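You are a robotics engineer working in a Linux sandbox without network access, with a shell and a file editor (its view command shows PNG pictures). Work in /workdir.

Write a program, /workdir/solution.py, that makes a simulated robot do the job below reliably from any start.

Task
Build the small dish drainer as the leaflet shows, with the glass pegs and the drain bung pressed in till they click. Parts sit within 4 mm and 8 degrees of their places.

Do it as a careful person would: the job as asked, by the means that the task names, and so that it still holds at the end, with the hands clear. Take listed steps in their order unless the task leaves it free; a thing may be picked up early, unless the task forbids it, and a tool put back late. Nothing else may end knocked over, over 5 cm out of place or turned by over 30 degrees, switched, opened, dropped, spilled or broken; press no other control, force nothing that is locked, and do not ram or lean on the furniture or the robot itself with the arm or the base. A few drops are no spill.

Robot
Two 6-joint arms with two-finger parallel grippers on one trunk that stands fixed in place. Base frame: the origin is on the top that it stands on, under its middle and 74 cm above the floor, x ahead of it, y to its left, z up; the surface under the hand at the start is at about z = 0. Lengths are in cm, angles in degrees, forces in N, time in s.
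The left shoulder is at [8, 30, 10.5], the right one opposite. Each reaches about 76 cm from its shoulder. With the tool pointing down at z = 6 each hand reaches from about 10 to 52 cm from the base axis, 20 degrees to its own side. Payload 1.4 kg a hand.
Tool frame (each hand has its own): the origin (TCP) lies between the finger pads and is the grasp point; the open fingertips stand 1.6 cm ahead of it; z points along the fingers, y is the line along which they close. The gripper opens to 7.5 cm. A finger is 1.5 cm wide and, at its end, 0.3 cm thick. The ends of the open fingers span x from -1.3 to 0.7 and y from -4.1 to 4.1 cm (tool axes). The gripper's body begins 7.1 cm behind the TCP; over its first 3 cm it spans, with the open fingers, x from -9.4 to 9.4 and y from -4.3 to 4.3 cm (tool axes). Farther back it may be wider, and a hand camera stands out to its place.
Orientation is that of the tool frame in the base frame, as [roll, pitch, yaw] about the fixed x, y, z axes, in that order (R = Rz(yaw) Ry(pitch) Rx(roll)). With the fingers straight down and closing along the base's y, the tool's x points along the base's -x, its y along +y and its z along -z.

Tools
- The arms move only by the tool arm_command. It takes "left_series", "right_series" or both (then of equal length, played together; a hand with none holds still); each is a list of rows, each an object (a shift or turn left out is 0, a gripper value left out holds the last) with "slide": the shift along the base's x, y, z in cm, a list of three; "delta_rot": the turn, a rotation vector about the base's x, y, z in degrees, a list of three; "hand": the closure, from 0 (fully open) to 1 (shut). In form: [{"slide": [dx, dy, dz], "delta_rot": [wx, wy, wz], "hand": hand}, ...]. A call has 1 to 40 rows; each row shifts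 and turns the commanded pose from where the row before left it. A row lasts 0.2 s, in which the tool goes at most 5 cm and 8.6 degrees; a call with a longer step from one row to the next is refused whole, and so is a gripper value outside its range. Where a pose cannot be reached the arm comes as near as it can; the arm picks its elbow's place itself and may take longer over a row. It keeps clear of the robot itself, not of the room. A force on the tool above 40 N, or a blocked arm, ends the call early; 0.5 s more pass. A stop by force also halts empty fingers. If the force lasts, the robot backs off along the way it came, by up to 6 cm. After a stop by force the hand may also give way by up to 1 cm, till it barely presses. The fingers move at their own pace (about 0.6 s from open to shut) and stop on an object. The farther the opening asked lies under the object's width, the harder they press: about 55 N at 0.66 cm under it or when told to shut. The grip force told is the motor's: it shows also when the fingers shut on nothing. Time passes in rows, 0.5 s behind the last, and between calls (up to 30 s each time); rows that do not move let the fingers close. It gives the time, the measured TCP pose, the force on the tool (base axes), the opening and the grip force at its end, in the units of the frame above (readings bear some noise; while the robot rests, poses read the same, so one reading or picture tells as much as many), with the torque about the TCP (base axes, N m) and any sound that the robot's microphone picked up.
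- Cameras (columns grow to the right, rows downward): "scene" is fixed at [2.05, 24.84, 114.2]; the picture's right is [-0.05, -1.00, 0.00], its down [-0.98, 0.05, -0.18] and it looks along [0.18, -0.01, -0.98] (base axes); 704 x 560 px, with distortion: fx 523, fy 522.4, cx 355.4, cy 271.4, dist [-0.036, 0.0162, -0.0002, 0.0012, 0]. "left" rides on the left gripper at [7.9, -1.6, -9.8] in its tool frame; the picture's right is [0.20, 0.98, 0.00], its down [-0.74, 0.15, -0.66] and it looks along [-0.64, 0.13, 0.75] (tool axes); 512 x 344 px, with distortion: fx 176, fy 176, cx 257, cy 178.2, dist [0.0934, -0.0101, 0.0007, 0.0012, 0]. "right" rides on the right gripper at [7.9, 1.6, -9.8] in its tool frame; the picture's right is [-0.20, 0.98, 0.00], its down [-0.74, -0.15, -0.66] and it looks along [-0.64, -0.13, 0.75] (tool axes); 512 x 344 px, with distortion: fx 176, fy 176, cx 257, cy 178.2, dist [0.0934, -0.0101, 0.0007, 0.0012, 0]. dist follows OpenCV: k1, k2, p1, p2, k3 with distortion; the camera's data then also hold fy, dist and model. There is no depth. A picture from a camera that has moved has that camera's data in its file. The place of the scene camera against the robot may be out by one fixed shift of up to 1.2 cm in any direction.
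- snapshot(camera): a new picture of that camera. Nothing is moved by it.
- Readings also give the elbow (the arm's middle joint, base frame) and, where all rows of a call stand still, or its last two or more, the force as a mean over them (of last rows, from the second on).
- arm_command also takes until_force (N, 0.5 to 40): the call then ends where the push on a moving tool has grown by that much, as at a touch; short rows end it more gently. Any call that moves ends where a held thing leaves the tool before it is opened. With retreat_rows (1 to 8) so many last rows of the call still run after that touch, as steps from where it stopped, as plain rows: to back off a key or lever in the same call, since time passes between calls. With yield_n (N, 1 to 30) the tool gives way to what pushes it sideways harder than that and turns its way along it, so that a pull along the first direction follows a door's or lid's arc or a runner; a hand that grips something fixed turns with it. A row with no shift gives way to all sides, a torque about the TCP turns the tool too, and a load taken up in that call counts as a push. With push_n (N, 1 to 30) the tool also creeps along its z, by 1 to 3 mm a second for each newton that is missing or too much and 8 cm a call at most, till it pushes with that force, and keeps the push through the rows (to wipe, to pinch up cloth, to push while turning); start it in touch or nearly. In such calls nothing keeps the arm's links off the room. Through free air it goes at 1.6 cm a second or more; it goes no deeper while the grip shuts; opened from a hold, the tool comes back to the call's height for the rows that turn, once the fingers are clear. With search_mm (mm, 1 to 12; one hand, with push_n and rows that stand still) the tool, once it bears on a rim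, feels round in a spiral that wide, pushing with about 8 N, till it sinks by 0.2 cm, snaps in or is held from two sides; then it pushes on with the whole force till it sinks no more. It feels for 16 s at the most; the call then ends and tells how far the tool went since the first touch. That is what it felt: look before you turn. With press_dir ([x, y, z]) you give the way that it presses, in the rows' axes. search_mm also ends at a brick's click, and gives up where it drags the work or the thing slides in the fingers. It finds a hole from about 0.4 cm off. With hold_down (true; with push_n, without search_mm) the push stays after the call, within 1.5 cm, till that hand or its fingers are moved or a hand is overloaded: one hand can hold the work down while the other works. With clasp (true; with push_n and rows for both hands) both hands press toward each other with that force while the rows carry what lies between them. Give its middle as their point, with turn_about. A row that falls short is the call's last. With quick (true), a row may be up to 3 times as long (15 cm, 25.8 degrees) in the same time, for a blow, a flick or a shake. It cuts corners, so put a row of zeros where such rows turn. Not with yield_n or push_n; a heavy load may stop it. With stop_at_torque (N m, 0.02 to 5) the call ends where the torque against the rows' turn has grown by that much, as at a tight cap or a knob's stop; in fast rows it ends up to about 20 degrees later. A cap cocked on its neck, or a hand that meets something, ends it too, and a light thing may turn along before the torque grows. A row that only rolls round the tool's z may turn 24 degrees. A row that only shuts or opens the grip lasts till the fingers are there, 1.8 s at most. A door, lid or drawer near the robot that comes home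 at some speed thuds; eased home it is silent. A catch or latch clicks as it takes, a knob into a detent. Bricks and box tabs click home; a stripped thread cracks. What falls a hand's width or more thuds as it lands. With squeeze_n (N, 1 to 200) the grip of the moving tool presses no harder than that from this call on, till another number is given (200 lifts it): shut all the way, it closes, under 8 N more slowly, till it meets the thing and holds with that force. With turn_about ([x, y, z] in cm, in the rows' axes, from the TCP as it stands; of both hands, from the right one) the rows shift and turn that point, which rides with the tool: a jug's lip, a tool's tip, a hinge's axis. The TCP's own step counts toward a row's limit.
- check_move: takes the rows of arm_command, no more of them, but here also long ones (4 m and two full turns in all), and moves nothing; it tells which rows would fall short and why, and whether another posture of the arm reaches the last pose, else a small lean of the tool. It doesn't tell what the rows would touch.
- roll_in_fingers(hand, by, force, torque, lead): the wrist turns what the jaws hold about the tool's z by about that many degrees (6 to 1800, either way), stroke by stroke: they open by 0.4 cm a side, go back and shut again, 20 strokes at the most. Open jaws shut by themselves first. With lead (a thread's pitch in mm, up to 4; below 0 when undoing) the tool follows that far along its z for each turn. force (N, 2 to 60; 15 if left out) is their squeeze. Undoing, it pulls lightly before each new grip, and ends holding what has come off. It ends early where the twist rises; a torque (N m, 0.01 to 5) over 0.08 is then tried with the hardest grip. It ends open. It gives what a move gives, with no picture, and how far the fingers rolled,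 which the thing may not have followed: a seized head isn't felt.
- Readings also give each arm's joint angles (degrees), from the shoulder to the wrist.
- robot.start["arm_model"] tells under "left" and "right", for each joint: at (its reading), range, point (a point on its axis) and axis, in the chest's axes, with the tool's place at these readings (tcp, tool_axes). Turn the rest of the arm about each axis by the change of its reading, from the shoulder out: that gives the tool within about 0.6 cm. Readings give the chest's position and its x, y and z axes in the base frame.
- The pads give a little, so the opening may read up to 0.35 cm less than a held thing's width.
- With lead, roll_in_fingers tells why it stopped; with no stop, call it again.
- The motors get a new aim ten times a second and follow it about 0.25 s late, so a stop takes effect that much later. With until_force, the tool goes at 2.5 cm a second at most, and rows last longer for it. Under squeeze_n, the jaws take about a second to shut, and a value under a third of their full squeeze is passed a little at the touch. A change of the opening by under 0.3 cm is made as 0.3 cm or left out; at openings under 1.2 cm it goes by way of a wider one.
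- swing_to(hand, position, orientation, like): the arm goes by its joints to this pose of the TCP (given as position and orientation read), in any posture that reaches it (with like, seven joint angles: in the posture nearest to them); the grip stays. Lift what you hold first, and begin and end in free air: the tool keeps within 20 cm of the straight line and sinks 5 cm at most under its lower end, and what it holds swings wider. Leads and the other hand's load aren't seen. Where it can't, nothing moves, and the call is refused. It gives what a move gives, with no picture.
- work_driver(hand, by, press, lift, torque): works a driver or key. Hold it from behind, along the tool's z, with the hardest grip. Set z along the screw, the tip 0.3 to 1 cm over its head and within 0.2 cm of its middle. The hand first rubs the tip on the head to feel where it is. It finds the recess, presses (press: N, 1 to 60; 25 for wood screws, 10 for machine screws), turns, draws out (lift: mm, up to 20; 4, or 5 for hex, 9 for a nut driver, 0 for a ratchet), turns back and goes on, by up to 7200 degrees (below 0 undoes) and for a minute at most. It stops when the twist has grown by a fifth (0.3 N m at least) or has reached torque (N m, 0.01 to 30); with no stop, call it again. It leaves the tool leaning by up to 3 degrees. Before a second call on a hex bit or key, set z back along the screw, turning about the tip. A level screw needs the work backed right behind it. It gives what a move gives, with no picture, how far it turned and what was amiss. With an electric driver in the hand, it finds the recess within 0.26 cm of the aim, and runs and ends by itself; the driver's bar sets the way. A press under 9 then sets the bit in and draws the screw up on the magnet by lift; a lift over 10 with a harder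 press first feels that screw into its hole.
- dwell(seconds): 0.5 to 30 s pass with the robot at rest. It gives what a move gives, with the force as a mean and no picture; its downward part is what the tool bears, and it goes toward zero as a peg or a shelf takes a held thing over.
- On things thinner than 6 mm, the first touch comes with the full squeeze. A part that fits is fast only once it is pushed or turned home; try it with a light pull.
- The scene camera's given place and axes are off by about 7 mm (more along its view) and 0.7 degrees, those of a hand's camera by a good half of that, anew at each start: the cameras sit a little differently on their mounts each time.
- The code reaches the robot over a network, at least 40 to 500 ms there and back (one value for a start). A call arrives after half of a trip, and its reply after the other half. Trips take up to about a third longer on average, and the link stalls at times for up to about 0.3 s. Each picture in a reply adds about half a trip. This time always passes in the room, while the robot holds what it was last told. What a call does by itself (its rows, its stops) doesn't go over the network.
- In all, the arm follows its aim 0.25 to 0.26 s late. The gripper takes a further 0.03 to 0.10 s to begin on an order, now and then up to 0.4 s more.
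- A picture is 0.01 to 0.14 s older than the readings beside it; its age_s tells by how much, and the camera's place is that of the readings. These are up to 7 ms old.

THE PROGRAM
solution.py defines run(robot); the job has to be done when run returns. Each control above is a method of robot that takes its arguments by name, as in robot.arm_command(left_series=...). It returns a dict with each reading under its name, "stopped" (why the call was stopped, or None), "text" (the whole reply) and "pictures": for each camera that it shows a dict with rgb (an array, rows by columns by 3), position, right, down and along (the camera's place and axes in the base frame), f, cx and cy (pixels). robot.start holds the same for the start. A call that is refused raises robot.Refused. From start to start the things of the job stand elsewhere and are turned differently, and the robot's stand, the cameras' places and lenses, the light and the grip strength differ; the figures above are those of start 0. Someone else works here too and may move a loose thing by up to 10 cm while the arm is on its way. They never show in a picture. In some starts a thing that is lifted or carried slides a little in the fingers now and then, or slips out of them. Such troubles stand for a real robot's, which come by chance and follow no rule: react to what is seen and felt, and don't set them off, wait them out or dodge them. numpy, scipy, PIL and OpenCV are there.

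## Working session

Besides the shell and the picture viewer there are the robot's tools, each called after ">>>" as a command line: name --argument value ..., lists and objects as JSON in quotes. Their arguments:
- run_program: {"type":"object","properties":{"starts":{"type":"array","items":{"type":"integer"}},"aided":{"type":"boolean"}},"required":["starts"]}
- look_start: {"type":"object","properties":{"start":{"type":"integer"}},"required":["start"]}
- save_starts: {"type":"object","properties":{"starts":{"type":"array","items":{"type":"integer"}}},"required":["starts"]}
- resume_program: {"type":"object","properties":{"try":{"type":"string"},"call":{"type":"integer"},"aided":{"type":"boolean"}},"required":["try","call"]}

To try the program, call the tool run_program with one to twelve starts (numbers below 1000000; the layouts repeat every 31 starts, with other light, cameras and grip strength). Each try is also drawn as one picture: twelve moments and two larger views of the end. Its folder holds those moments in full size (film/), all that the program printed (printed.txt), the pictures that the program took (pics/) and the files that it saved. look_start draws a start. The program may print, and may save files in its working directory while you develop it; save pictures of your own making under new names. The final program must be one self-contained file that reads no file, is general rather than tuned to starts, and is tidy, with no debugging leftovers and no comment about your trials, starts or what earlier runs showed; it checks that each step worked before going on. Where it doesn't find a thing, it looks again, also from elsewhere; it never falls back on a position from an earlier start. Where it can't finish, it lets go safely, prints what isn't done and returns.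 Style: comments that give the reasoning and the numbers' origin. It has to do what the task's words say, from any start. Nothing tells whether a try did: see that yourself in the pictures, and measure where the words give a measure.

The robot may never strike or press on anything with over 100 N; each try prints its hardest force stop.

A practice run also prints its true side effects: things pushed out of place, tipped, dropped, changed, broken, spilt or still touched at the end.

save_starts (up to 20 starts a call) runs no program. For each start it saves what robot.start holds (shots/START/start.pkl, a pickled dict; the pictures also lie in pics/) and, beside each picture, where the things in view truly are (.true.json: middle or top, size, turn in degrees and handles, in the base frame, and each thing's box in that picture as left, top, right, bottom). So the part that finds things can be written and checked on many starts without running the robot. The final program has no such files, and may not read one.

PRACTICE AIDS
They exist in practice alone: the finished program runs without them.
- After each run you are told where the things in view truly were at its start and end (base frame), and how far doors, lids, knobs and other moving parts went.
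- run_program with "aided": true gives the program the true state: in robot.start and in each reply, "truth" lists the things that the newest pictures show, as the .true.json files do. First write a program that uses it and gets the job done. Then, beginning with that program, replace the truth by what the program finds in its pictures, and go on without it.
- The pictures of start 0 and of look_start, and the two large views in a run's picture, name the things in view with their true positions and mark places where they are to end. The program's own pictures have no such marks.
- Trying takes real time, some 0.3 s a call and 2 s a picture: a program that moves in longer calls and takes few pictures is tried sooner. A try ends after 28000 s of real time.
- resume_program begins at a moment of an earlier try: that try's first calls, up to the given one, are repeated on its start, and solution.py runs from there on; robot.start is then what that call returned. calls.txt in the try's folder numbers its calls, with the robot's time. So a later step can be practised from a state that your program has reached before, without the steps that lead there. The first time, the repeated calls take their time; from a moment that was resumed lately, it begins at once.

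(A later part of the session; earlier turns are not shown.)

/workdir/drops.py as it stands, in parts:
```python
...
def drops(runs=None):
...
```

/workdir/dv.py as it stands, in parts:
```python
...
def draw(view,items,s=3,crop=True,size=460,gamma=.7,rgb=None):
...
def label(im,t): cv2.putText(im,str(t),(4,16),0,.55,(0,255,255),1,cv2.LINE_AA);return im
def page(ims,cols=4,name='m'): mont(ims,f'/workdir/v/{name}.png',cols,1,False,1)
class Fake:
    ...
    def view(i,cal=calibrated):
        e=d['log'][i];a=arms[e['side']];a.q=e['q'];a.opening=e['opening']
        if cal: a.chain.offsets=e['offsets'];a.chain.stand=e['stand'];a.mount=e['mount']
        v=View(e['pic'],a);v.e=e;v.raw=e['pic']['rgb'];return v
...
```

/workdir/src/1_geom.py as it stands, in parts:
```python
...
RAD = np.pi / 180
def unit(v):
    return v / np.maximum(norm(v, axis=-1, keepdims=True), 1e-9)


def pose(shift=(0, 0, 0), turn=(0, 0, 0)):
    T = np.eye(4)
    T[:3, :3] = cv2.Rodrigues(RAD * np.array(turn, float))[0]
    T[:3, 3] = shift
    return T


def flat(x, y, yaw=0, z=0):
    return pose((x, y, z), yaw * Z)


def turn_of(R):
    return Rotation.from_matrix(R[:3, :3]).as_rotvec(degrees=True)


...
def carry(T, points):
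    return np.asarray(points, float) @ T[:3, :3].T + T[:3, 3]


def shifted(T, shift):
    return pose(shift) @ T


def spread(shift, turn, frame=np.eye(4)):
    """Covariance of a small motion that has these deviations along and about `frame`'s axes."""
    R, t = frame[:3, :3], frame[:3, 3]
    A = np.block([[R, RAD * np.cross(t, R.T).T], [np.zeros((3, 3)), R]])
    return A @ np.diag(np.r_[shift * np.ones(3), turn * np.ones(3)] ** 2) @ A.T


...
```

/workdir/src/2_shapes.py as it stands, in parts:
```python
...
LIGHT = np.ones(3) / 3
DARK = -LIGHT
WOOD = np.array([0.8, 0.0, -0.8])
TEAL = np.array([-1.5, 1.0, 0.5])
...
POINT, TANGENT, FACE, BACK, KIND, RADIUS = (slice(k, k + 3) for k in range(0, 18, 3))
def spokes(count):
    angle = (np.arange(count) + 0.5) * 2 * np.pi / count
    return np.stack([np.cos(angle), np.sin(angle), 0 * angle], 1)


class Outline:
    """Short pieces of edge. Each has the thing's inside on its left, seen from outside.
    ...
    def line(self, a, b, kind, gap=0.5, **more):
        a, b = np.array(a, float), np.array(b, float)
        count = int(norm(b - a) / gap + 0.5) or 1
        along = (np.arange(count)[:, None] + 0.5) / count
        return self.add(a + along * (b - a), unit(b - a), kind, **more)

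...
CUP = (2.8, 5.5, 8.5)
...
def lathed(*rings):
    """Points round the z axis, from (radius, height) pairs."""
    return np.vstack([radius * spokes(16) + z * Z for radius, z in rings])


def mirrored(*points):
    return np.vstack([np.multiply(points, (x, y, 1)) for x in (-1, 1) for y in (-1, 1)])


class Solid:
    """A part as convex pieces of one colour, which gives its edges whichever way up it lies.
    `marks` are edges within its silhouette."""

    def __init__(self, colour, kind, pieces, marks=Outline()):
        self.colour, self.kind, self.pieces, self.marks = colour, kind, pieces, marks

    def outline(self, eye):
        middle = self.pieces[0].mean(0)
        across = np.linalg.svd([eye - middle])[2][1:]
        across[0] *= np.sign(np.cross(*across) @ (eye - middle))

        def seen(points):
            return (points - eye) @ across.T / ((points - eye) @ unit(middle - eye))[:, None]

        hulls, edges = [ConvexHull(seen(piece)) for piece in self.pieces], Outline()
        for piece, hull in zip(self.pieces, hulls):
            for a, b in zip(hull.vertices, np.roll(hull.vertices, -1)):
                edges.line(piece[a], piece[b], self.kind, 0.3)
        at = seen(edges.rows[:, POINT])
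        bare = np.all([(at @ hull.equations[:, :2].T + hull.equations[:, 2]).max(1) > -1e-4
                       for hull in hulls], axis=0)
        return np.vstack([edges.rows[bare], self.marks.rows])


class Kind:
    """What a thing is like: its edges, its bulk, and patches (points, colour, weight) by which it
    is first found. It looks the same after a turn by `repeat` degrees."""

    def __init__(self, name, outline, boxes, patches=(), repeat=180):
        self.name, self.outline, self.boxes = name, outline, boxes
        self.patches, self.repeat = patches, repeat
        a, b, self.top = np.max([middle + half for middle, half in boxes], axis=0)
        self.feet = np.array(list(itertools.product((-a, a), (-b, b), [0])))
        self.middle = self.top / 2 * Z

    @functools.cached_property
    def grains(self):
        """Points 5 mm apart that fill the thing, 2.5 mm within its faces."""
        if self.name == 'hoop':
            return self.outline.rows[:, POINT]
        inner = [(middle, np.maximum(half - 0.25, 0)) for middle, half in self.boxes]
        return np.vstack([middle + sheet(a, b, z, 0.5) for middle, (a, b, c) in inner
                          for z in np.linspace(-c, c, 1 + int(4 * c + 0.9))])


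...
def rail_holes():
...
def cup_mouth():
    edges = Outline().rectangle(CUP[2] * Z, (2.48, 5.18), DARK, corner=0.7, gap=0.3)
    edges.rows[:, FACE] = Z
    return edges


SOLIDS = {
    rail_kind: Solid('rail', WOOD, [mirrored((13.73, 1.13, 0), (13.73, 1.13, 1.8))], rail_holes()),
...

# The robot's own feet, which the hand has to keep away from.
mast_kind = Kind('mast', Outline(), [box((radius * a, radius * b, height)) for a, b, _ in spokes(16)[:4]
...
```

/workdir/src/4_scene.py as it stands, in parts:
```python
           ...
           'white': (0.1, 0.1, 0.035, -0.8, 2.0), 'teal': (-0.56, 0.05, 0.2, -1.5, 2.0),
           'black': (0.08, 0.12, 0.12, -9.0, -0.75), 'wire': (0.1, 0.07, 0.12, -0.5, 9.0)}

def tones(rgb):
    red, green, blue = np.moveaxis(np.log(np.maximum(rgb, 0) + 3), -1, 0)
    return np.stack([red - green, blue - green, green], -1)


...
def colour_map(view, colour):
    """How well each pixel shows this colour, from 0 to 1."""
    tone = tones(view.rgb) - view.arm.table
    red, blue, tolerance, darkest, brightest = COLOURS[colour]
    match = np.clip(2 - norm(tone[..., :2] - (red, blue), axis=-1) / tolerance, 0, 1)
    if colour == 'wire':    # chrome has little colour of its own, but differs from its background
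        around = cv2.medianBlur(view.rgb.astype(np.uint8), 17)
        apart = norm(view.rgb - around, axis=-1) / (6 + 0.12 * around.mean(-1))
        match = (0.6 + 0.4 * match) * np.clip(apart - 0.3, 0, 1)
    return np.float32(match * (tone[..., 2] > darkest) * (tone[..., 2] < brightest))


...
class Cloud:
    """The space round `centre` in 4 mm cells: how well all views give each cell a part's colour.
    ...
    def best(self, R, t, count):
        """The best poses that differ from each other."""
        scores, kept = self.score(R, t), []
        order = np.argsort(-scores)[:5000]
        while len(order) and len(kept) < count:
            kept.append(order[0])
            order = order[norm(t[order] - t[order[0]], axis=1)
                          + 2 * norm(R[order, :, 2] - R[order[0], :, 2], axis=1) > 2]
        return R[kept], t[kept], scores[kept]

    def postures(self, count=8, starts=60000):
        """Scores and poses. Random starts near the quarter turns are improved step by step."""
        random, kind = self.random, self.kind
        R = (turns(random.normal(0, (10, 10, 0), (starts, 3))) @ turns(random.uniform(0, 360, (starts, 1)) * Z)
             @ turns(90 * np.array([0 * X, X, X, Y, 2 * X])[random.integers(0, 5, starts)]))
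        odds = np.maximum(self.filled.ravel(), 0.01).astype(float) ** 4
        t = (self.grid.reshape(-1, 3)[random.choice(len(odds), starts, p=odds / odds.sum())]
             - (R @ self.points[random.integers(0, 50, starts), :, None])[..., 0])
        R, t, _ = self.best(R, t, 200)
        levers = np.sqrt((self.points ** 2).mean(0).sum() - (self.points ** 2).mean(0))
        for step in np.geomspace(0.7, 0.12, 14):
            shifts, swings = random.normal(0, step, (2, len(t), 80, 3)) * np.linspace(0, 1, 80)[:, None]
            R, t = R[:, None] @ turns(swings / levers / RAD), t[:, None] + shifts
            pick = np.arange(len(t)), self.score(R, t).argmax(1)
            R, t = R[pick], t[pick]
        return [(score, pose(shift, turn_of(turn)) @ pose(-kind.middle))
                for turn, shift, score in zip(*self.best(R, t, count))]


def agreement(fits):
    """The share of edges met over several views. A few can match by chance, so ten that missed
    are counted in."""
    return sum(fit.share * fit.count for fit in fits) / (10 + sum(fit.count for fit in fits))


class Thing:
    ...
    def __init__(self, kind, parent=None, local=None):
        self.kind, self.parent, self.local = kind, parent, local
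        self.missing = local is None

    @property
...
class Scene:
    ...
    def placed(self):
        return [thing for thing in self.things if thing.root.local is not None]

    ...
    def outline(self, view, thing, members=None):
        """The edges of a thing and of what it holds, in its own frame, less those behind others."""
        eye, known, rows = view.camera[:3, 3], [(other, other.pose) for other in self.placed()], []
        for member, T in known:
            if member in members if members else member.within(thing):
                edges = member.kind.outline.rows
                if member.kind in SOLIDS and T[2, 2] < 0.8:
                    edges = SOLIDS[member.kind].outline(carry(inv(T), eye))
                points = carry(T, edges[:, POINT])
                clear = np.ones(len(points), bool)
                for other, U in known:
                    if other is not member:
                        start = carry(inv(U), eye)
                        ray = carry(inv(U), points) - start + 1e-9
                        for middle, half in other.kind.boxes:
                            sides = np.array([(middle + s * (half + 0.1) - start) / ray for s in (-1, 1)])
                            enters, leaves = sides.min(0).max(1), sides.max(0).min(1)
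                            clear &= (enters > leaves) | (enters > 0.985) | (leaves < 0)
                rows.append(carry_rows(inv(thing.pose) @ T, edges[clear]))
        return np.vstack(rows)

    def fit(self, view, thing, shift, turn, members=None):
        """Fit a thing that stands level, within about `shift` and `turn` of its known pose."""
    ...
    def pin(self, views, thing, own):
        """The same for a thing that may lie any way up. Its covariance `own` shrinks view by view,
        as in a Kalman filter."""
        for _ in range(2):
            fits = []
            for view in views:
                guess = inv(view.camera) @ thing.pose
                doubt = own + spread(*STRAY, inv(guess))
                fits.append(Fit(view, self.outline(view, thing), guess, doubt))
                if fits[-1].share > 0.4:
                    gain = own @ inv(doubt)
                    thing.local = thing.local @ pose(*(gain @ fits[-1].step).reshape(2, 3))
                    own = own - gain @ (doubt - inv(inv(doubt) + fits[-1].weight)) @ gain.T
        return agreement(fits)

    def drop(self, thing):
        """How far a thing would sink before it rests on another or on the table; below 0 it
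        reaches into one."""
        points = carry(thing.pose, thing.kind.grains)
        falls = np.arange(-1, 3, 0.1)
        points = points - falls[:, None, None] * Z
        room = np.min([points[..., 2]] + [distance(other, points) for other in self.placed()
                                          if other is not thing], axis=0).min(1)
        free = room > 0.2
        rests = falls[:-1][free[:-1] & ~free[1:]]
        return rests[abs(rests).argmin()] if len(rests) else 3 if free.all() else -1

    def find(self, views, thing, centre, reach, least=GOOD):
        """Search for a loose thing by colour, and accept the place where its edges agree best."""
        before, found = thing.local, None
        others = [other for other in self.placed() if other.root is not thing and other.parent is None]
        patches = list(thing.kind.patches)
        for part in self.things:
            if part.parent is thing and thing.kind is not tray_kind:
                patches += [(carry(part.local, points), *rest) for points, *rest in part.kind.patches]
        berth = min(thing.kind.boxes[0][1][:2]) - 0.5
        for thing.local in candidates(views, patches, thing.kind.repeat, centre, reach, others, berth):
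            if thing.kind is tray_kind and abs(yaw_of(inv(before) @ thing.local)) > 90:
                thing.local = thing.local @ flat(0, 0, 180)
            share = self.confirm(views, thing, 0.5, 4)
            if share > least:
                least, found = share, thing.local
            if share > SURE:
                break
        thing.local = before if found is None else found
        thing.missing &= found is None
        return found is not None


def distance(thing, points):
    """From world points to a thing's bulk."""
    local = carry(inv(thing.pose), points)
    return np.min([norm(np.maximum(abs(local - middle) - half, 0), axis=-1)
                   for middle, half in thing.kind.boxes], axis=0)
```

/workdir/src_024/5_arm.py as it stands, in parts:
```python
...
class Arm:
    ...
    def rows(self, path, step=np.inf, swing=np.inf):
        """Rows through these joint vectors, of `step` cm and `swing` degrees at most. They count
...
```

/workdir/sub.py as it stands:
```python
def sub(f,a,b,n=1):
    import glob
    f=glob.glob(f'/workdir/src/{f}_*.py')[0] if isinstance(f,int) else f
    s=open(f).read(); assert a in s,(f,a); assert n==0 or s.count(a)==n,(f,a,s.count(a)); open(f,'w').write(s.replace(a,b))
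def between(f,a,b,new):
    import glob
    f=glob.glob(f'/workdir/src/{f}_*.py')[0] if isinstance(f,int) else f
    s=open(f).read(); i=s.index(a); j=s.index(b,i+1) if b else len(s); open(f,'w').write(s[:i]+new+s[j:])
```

```bash
cd /workdir; python3 - <<'E'
from sub import *
# ---------- shapes
between(2,'class Solid:','class Kind:','''class Solid:
    """A part as convex pieces, which gives its edges whichever way up it lies. `marks` are edges
    within its silhouette, and after one of the `flips` it looks much the same."""

    def __init__(self, kind, pieces, flips, marks=Outline()):
        self.kind, self.pieces, self.flips, self.marks = kind, pieces, flips, marks

    def outline(self, eye):
        sight = unit(self.pieces[0].mean(0) - eye)
        right = unit(np.cross(sight, (1, 0.7, 0.01)))

        def seen(points):
            return (points - eye) @ np.c_[right, np.cross(right, sight)] / ((points - eye) @ sight)[:, None]

        hulls, edges = [ConvexHull(seen(piece)) for piece in self.pieces], Outline()
        for piece, hull in zip(self.pieces, hulls):
            for a, b in zip(hull.vertices, np.roll(hull.vertices, -1)):
                edges.line(piece[a], piece[b], self.kind, 0.3)
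        at = seen(edges.rows[:, POINT])
        bare = np.all([(at @ hull.equations[:, :2].T + hull.equations[:, 2]).max(1) > -1e-4
                       for hull in hulls], axis=0)
        return np.vstack([edges.rows[bare], self.marks.rows])


''')
between(2,'SOLIDS = {','# The robot\'s own feet','''CUP_RIM = [(x, y, z) for z in (0, CUP[2]) for x, y in ((2.8, 4.85), (2.63, 5.3), (2.2, 5.48))]
SOLIDS = {
    rail_kind: Solid(WOOD, [mirrored((13.73, 1.13, 0), (13.73, 1.13, 1.8))],
                     [30 * X, 60 * X, 90 * X, -30 * X, -60 * X], rail_holes()),
    cup_kind: Solid(LIGHT, [mirrored(*CUP_RIM)], [180 * X], cup_mouth()),
    divider_kind: Solid(TEAL, [mirrored((2.42, 0.2, 0), (2.42, 0.2, 9.5), (1.82, 0.2, 10.47))], [180 * X]),
    peg_kind: Solid(TEAL, [lathed((0.8, 1.3), (0.68, 9.85), (0.55, 10.25), (0.25, 10.5)),
                           lathed((0.5, 0), (0.55, 1.3))], [180 * X]),
    bung_kind: Solid(DARK, [lathed((1.37, 0.95), (1.37, 1.25)), lathed((1, 0), (1, 1)),
                            lathed((0.71, 1), (0.71, 2.5))],
                     [*45 * spokes(6), *90 * spokes(8), *135 * spokes(6), 180 * X])}
PAINT = {rail_kind: 'rail', hoop_kind: 'wire', cup_kind: 'white', divider_kind: 'teal', peg_kind: 'teal',
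         bung_kind: 'spot'}

''')
# ---------- scene
sub(4,"""'black': (0.08, 0.12, 0.12, -9.0, -0.75), 'wire': (0.1, 0.07, 0.12, -0.5, 9.0)}""","""'black': (0.08, 0.12, 0.12, -9.0, -0.75), 'spot': (0.08, 0.14, 0.05, -9.0, -0.75),
           'wire': (0.1, 0.07, 0.12, -0.6, 9.0)}""")
sub(4,"""    return np.float32(match *""","""    if colour == 'spot':    # black that is also darker than its background, which may be the tray
        around = tones(cv2.medianBlur(view.rgb.astype(np.uint8), 61)) - view.arm.table
        match *= np.clip((around - tone)[..., 2] / 0.4, 0, 1)
    return np.float32(match *""")
sub(4,"""        self.missing = local is None
""","""        self.missing, self.fallen = local is None, False
""")
sub(4,"if member.kind in SOLIDS and T[2, 2] < 0.8:","if member.fallen and member.kind in SOLIDS:")
sub(4,"""                    own = own - gain @ (doubt - inv(inv(doubt) + fits[-1].weight)) @ gain.T
        return agreement(fits)
""","""                    own = own - gain @ (doubt - inv(inv(doubt) + fits[-1].weight)) @ gain.T
        return fits
""")
between(4,'    def drop(self','    def find(self','''    def drop(self, part, most=3):
        """How far a part would sink before it rests on something; -1 if it reaches into it."""
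        falls = np.arange(-1, most, 0.1)
        points = carry(part.pose, part.kind.grains) - falls[:, None, None] * Z
        room = np.min([points[..., 2]] + [distance(other, points) for other in self.placed()
                                          if other is not part], axis=0).min(1)
        free = room > 0.2
        rests = falls[:-1][free[:-1] & ~free[1:]]
        return rests[abs(rests).argmin()] if len(rests) else most if free.all() else -1

    def trace(self, views, part, centre, hunches):
        """Where a fallen part may lie near `centre`: merits, shares of edges met, and poses, the
        best first. The `hunches` are tried along with what its colour suggests."""
        kind, about, found = part.kind, pose(part.kind.middle), []
        part.parent, part.fallen = None, True

        def consider(T, trusted):
            part.local = squared(kind, T)
            if kind in SOLIDS and not trusted and -1 < (sink := self.drop(part)) < 1.5:
                part.local = shifted(part.local, -sink * Z)
            fits = self.pin(views, part, spread(0.3, 15 if kind is bung_kind else 4, about))
            merit = sum(fit.count * (fit.share - 0.45) for fit in fits)
            doubt = 0 if trusted else 0.1 + np.clip(abs(self.drop(part)) - 0.6, 0, 2) / 4
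            found.append((merit * (1 - doubt), agreement(fits), squared(kind, part.local)))

        others = [other for other in self.placed() if other is not part]
        for reach in (9, 25):
            for T in Cloud(views, kind, centre, reach, others).postures():
                consider(T, False)
        found.sort(key=lambda entry: -entry[0])
        for _, _, T in found[:2] * (kind in SOLIDS):
            for flip in SOLIDS[kind].flips:
                consider(T @ about @ pose(turn=flip) @ inv(about), False)
        for T in hunches:
            consider(T, True)
        return sorted(found, key=lambda entry: -entry[0])

''')
sub(4,'''def distance(thing''','''def squared(kind, T):
    """The same pose, told so that a rail's z points upward and a round part's y is level."""
    if kind is rail_kind and T[2, 2] < 0:
        return T @ pose(kind.top * Z, 180 * X)
    return T @ flat(0, 0, np.arctan2(T[2, 1], T[2, 0]) / RAD) if kind.repeat == 1 else T


def distance(thing''')
sub(4,'def postures(self, count=8, starts=60000):','def postures(self, count=6, starts=60000):')
sub(4,'return [(score, pose(shift, turn_of(turn)) @ pose(-kind.middle))\n                for turn, shift, score in zip(*self.best(R, t, count))]','return [pose(shift, turn_of(turn)) @ pose(-kind.middle) for turn, shift in zip(*self.best(R, t, count))]')
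sub(4,'return R[kept], t[kept], scores[kept]','return R[kept], t[kept]')
sub(4,'R, t, _ = self.best(R, t, 200)','R, t = self.best(R, t, 200)')
sub(4,'"""Scores and poses. Random starts','"""Random starts')
E
cat > tfall.py <<'E'
from drops import *
import time
kinds=sys.argv[1].split(',');ims=[]
for d in drops(sorted(glob.glob('/workdir/runs/'+(sys.argv[2] if len(sys.argv)>2 else '024')+'*'))):
    if d['name'] not in kinds: continue
    part,scene,views=d['part'],d['scene'],d['views'];t0=time.time()
    h=shifted(part.pose,-scene.drop(part,20)*Z)
    res=scene.trace(views,part,d['centre'],[h])
    t=d['truth'];mid=lambda T:carry(T,part.kind.top/2*Z);T=res[0][2]
    ok=[i for i,r in enumerate(res) if t and norm(mid(r[2])-t['centre'])<2.3]
    print(d['run'][-2:],d['i'],d['name'],'%.0fs'%(time.time()-t0),'ok',ok[:1],mid(T).round(1),'tilt %.0f'%np.degrees(np.arccos(T[2,2])),t and (t['centre'],t['tilt']),' '.join('%.0f/%.0f/%.0f'%(r[0],100*r[1],np.degrees(np.arccos(r[2][2,2]))) for r in res[:4]),flush=True)
    part.local=T
    vs=sorted(views,key=lambda v:-v.trace(scene.outline(v,part),inv(v.camera)@T)[2].sum())
    for v in vs[:1]: ims.append(label(draw(v,[(scene.outline(v,part),inv(v.camera)@T)],size=240,rgb=v.raw),'%s %d'%(d['run'][-2:],d['i'])))
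page(ims,7)
E
python3 tfall.py bung,cup,rail,hoop | cut -c1-175
```

```text
62 104 hoop 6s ok [0] [30.2 42.8  0.8] tilt 91 ([28.7, 41.9, 1.1], 90) 163/83/91 163/83/91 127/69/90 110/63/90
62 114 hoop 6s ok [] [49.5 74.1  2.7] tilt 98 ([33.7, 75.1, 2.1], 90) 147/70/98 88/81/91 4/45/94 -11/39/93
62 154 bung 11s ok [] [19.7 -2.1  1.3] tilt 4 None 126/95/4 115/96/2 114/95/3 114/95/4
63 36 hoop 6s ok [0] [26.6 65.7  6.3] tilt 142 ([27.2, 65.3, 6.7], 90) 85/64/142 45/62/90 43/62/91 40/62/90
63 46 hoop 6s ok [0] [29.9 65.7  3.6] tilt 94 ([30.5, 65.2, 3.6], 93) 199/78/94 196/78/94 176/75/94 147/81/89
63 86 bung 10s ok [] [23.1 13.5  2. ] tilt 118 None 64/69/118 53/62/122 50/67/159 50/66/140
63 96 cup 9s ok [0] [16.5 -5.5  2.8] tilt 90 ([16.8, -5.6, 2.8], 90) 429/88/90 429/88/90 410/85/90 410/85/90
64 22 rail 13s ok [0] [41.4 19.8  0.8] tilt 3 ([42.0, 19.1, 0.9], 0) 1054/97/3 422/69/3 407/67/5 387/68/9
64 32 hoop 6s ok [0] [29.5 43.2  5.9] tilt 1 ([30.6, 42.8, 5.5], 0) 285/85/1 42/53/86 36/66/86 33/54/97
64 42 hoop 6s ok [0] [27.6 34.8  0.8] tilt 91 ([28.5, 34.4, 1.1], 90) 259/88/91 85/59/92 81/65/92 70/60/93
64 82 bung 10s ok [] [ 9.6 -6.6  0.7] tilt 119 None 117/93/119 115/91/118 74/82/11 73/77/162
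68 24 rail 14s ok [0] [45.3 15.1  0.9] tilt 3 ([45.1, 15.3, 0.9], 0) 1039/97/3 939/97/3 937/97/3 933/97/3
68 34 hoop 6s ok [0] [38.8 62.9  7.6] tilt 3 ([38.7, 63.0, 7.7], 0) 205/79/3 10/55/173 -5/42/146 -17/34/143
68 44 hoop 6s ok [0] [35.3 63.   7.7] tilt 2 ([35.3, 63.5, 7.7], 0) 217/79/2 92/67/71 51/61/103 36/53/87
68 84 bung 10s ok [] [15.7 -5.1  0.9] tilt 2 None 120/95/2 105/94/6 104/93/4 104/94/5
68 94 cup 9s ok [0] [24.4  2.5  2.8] tilt 91 ([24.4, 2.7, 2.8], 90) 406/94/91 406/94/91 392/79/90 382/78/90
69 37 hoop 6s ok [0] [45.6 41.6  0.5] tilt 92 ([45.6, 42.2, 0.5], 92) 139/74/92 109/67/85 84/63/98 62/63/95
69 47 hoop 6s ok [0] [24.9 62.3  7.5] tilt 2 ([25.0, 62.7, 7.7], 0) 283/84/2 268/86/1 49/66/90 49/55/95
69 87 bung 10s ok [0] [7.3 2.  0.8] tilt 6 ([7.6, 2.2, 1.2], 119) 85/86/6 82/85/9 80/84/12 78/81/119
69 97 cup 9s ok [0] [20.6  4.2  4.4] tilt 5 ([21.1, 4.5, 4.5], 5) 682/87/5 612/87/5 611/87/5 486/95/176
70 37 hoop 6s ok [0] [29.8 37.6  2.7] tilt 90 ([29.8, 37.9, 2.9], 90) 226/86/90 221/85/90 108/65/92 107/63/89
70 47 hoop 6s ok [1] [19.6 63.8 14.5] tilt 89 ([18.0, 66.0, 6.7], 90) 70/60/89 53/56/86 41/54/94 34/52/89
70 87 bung 10s ok [0] [18.8 -8.1  1.1] tilt 3 ([19.3, -8.0, 1.3], 0) 130/95/3 117/96/9 115/95/4 114/95/175
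71 24 rail 13s ok [0] [27.9 35.3  1.6] tilt 1 ([28.0, 35.6, 1.7], 0) 1107/99/1 997/99/1 997/99/1 997/99/1
71 34 hoop 6s ok [0] [36.5 64.8  1.3] tilt 93 ([36.2, 64.7, 1.8], 90) 169/87/93 114/73/88 103/71/109 102/69/85
71 44 hoop 6s ok [0] [39.1 61.1  1.8] tilt 110 ([38.9, 61.3, 1.9], 108) 259/87/110 212/79/92 204/78/92 130/75/90
71 84 bung 10s ok [] [15.9 -5.6  1.3] tilt 2 None 130/95/2 118/95/1 118/96/3 117/96/3
74 36 hoop 6s ok [] [47.2 68.8  3.2] tilt 87 ([33.6, 62.7, 6.7], 90) 185/75/87 151/71/91 4/45/91 -6/43/90
74 46 hoop 5s ok [0] [32.4 34.9  7.2] tilt 1 ([31.4, 34.7, 7.3], 0) 252/80/1 35/54/101 35/52/130 31/54/91
74 90 bung 9s ok [] [25.6  8.4  1.5] tilt 112 None 13/51/112 12/52/116 9/49/60 9/50/166
74 100 cup 9s ok [0] [30.4 12.1  5.7] tilt 6 ([29.8, 11.7, 5.7], 7) 577/85/6 479/85/6 476/85/6 377/96/174
```

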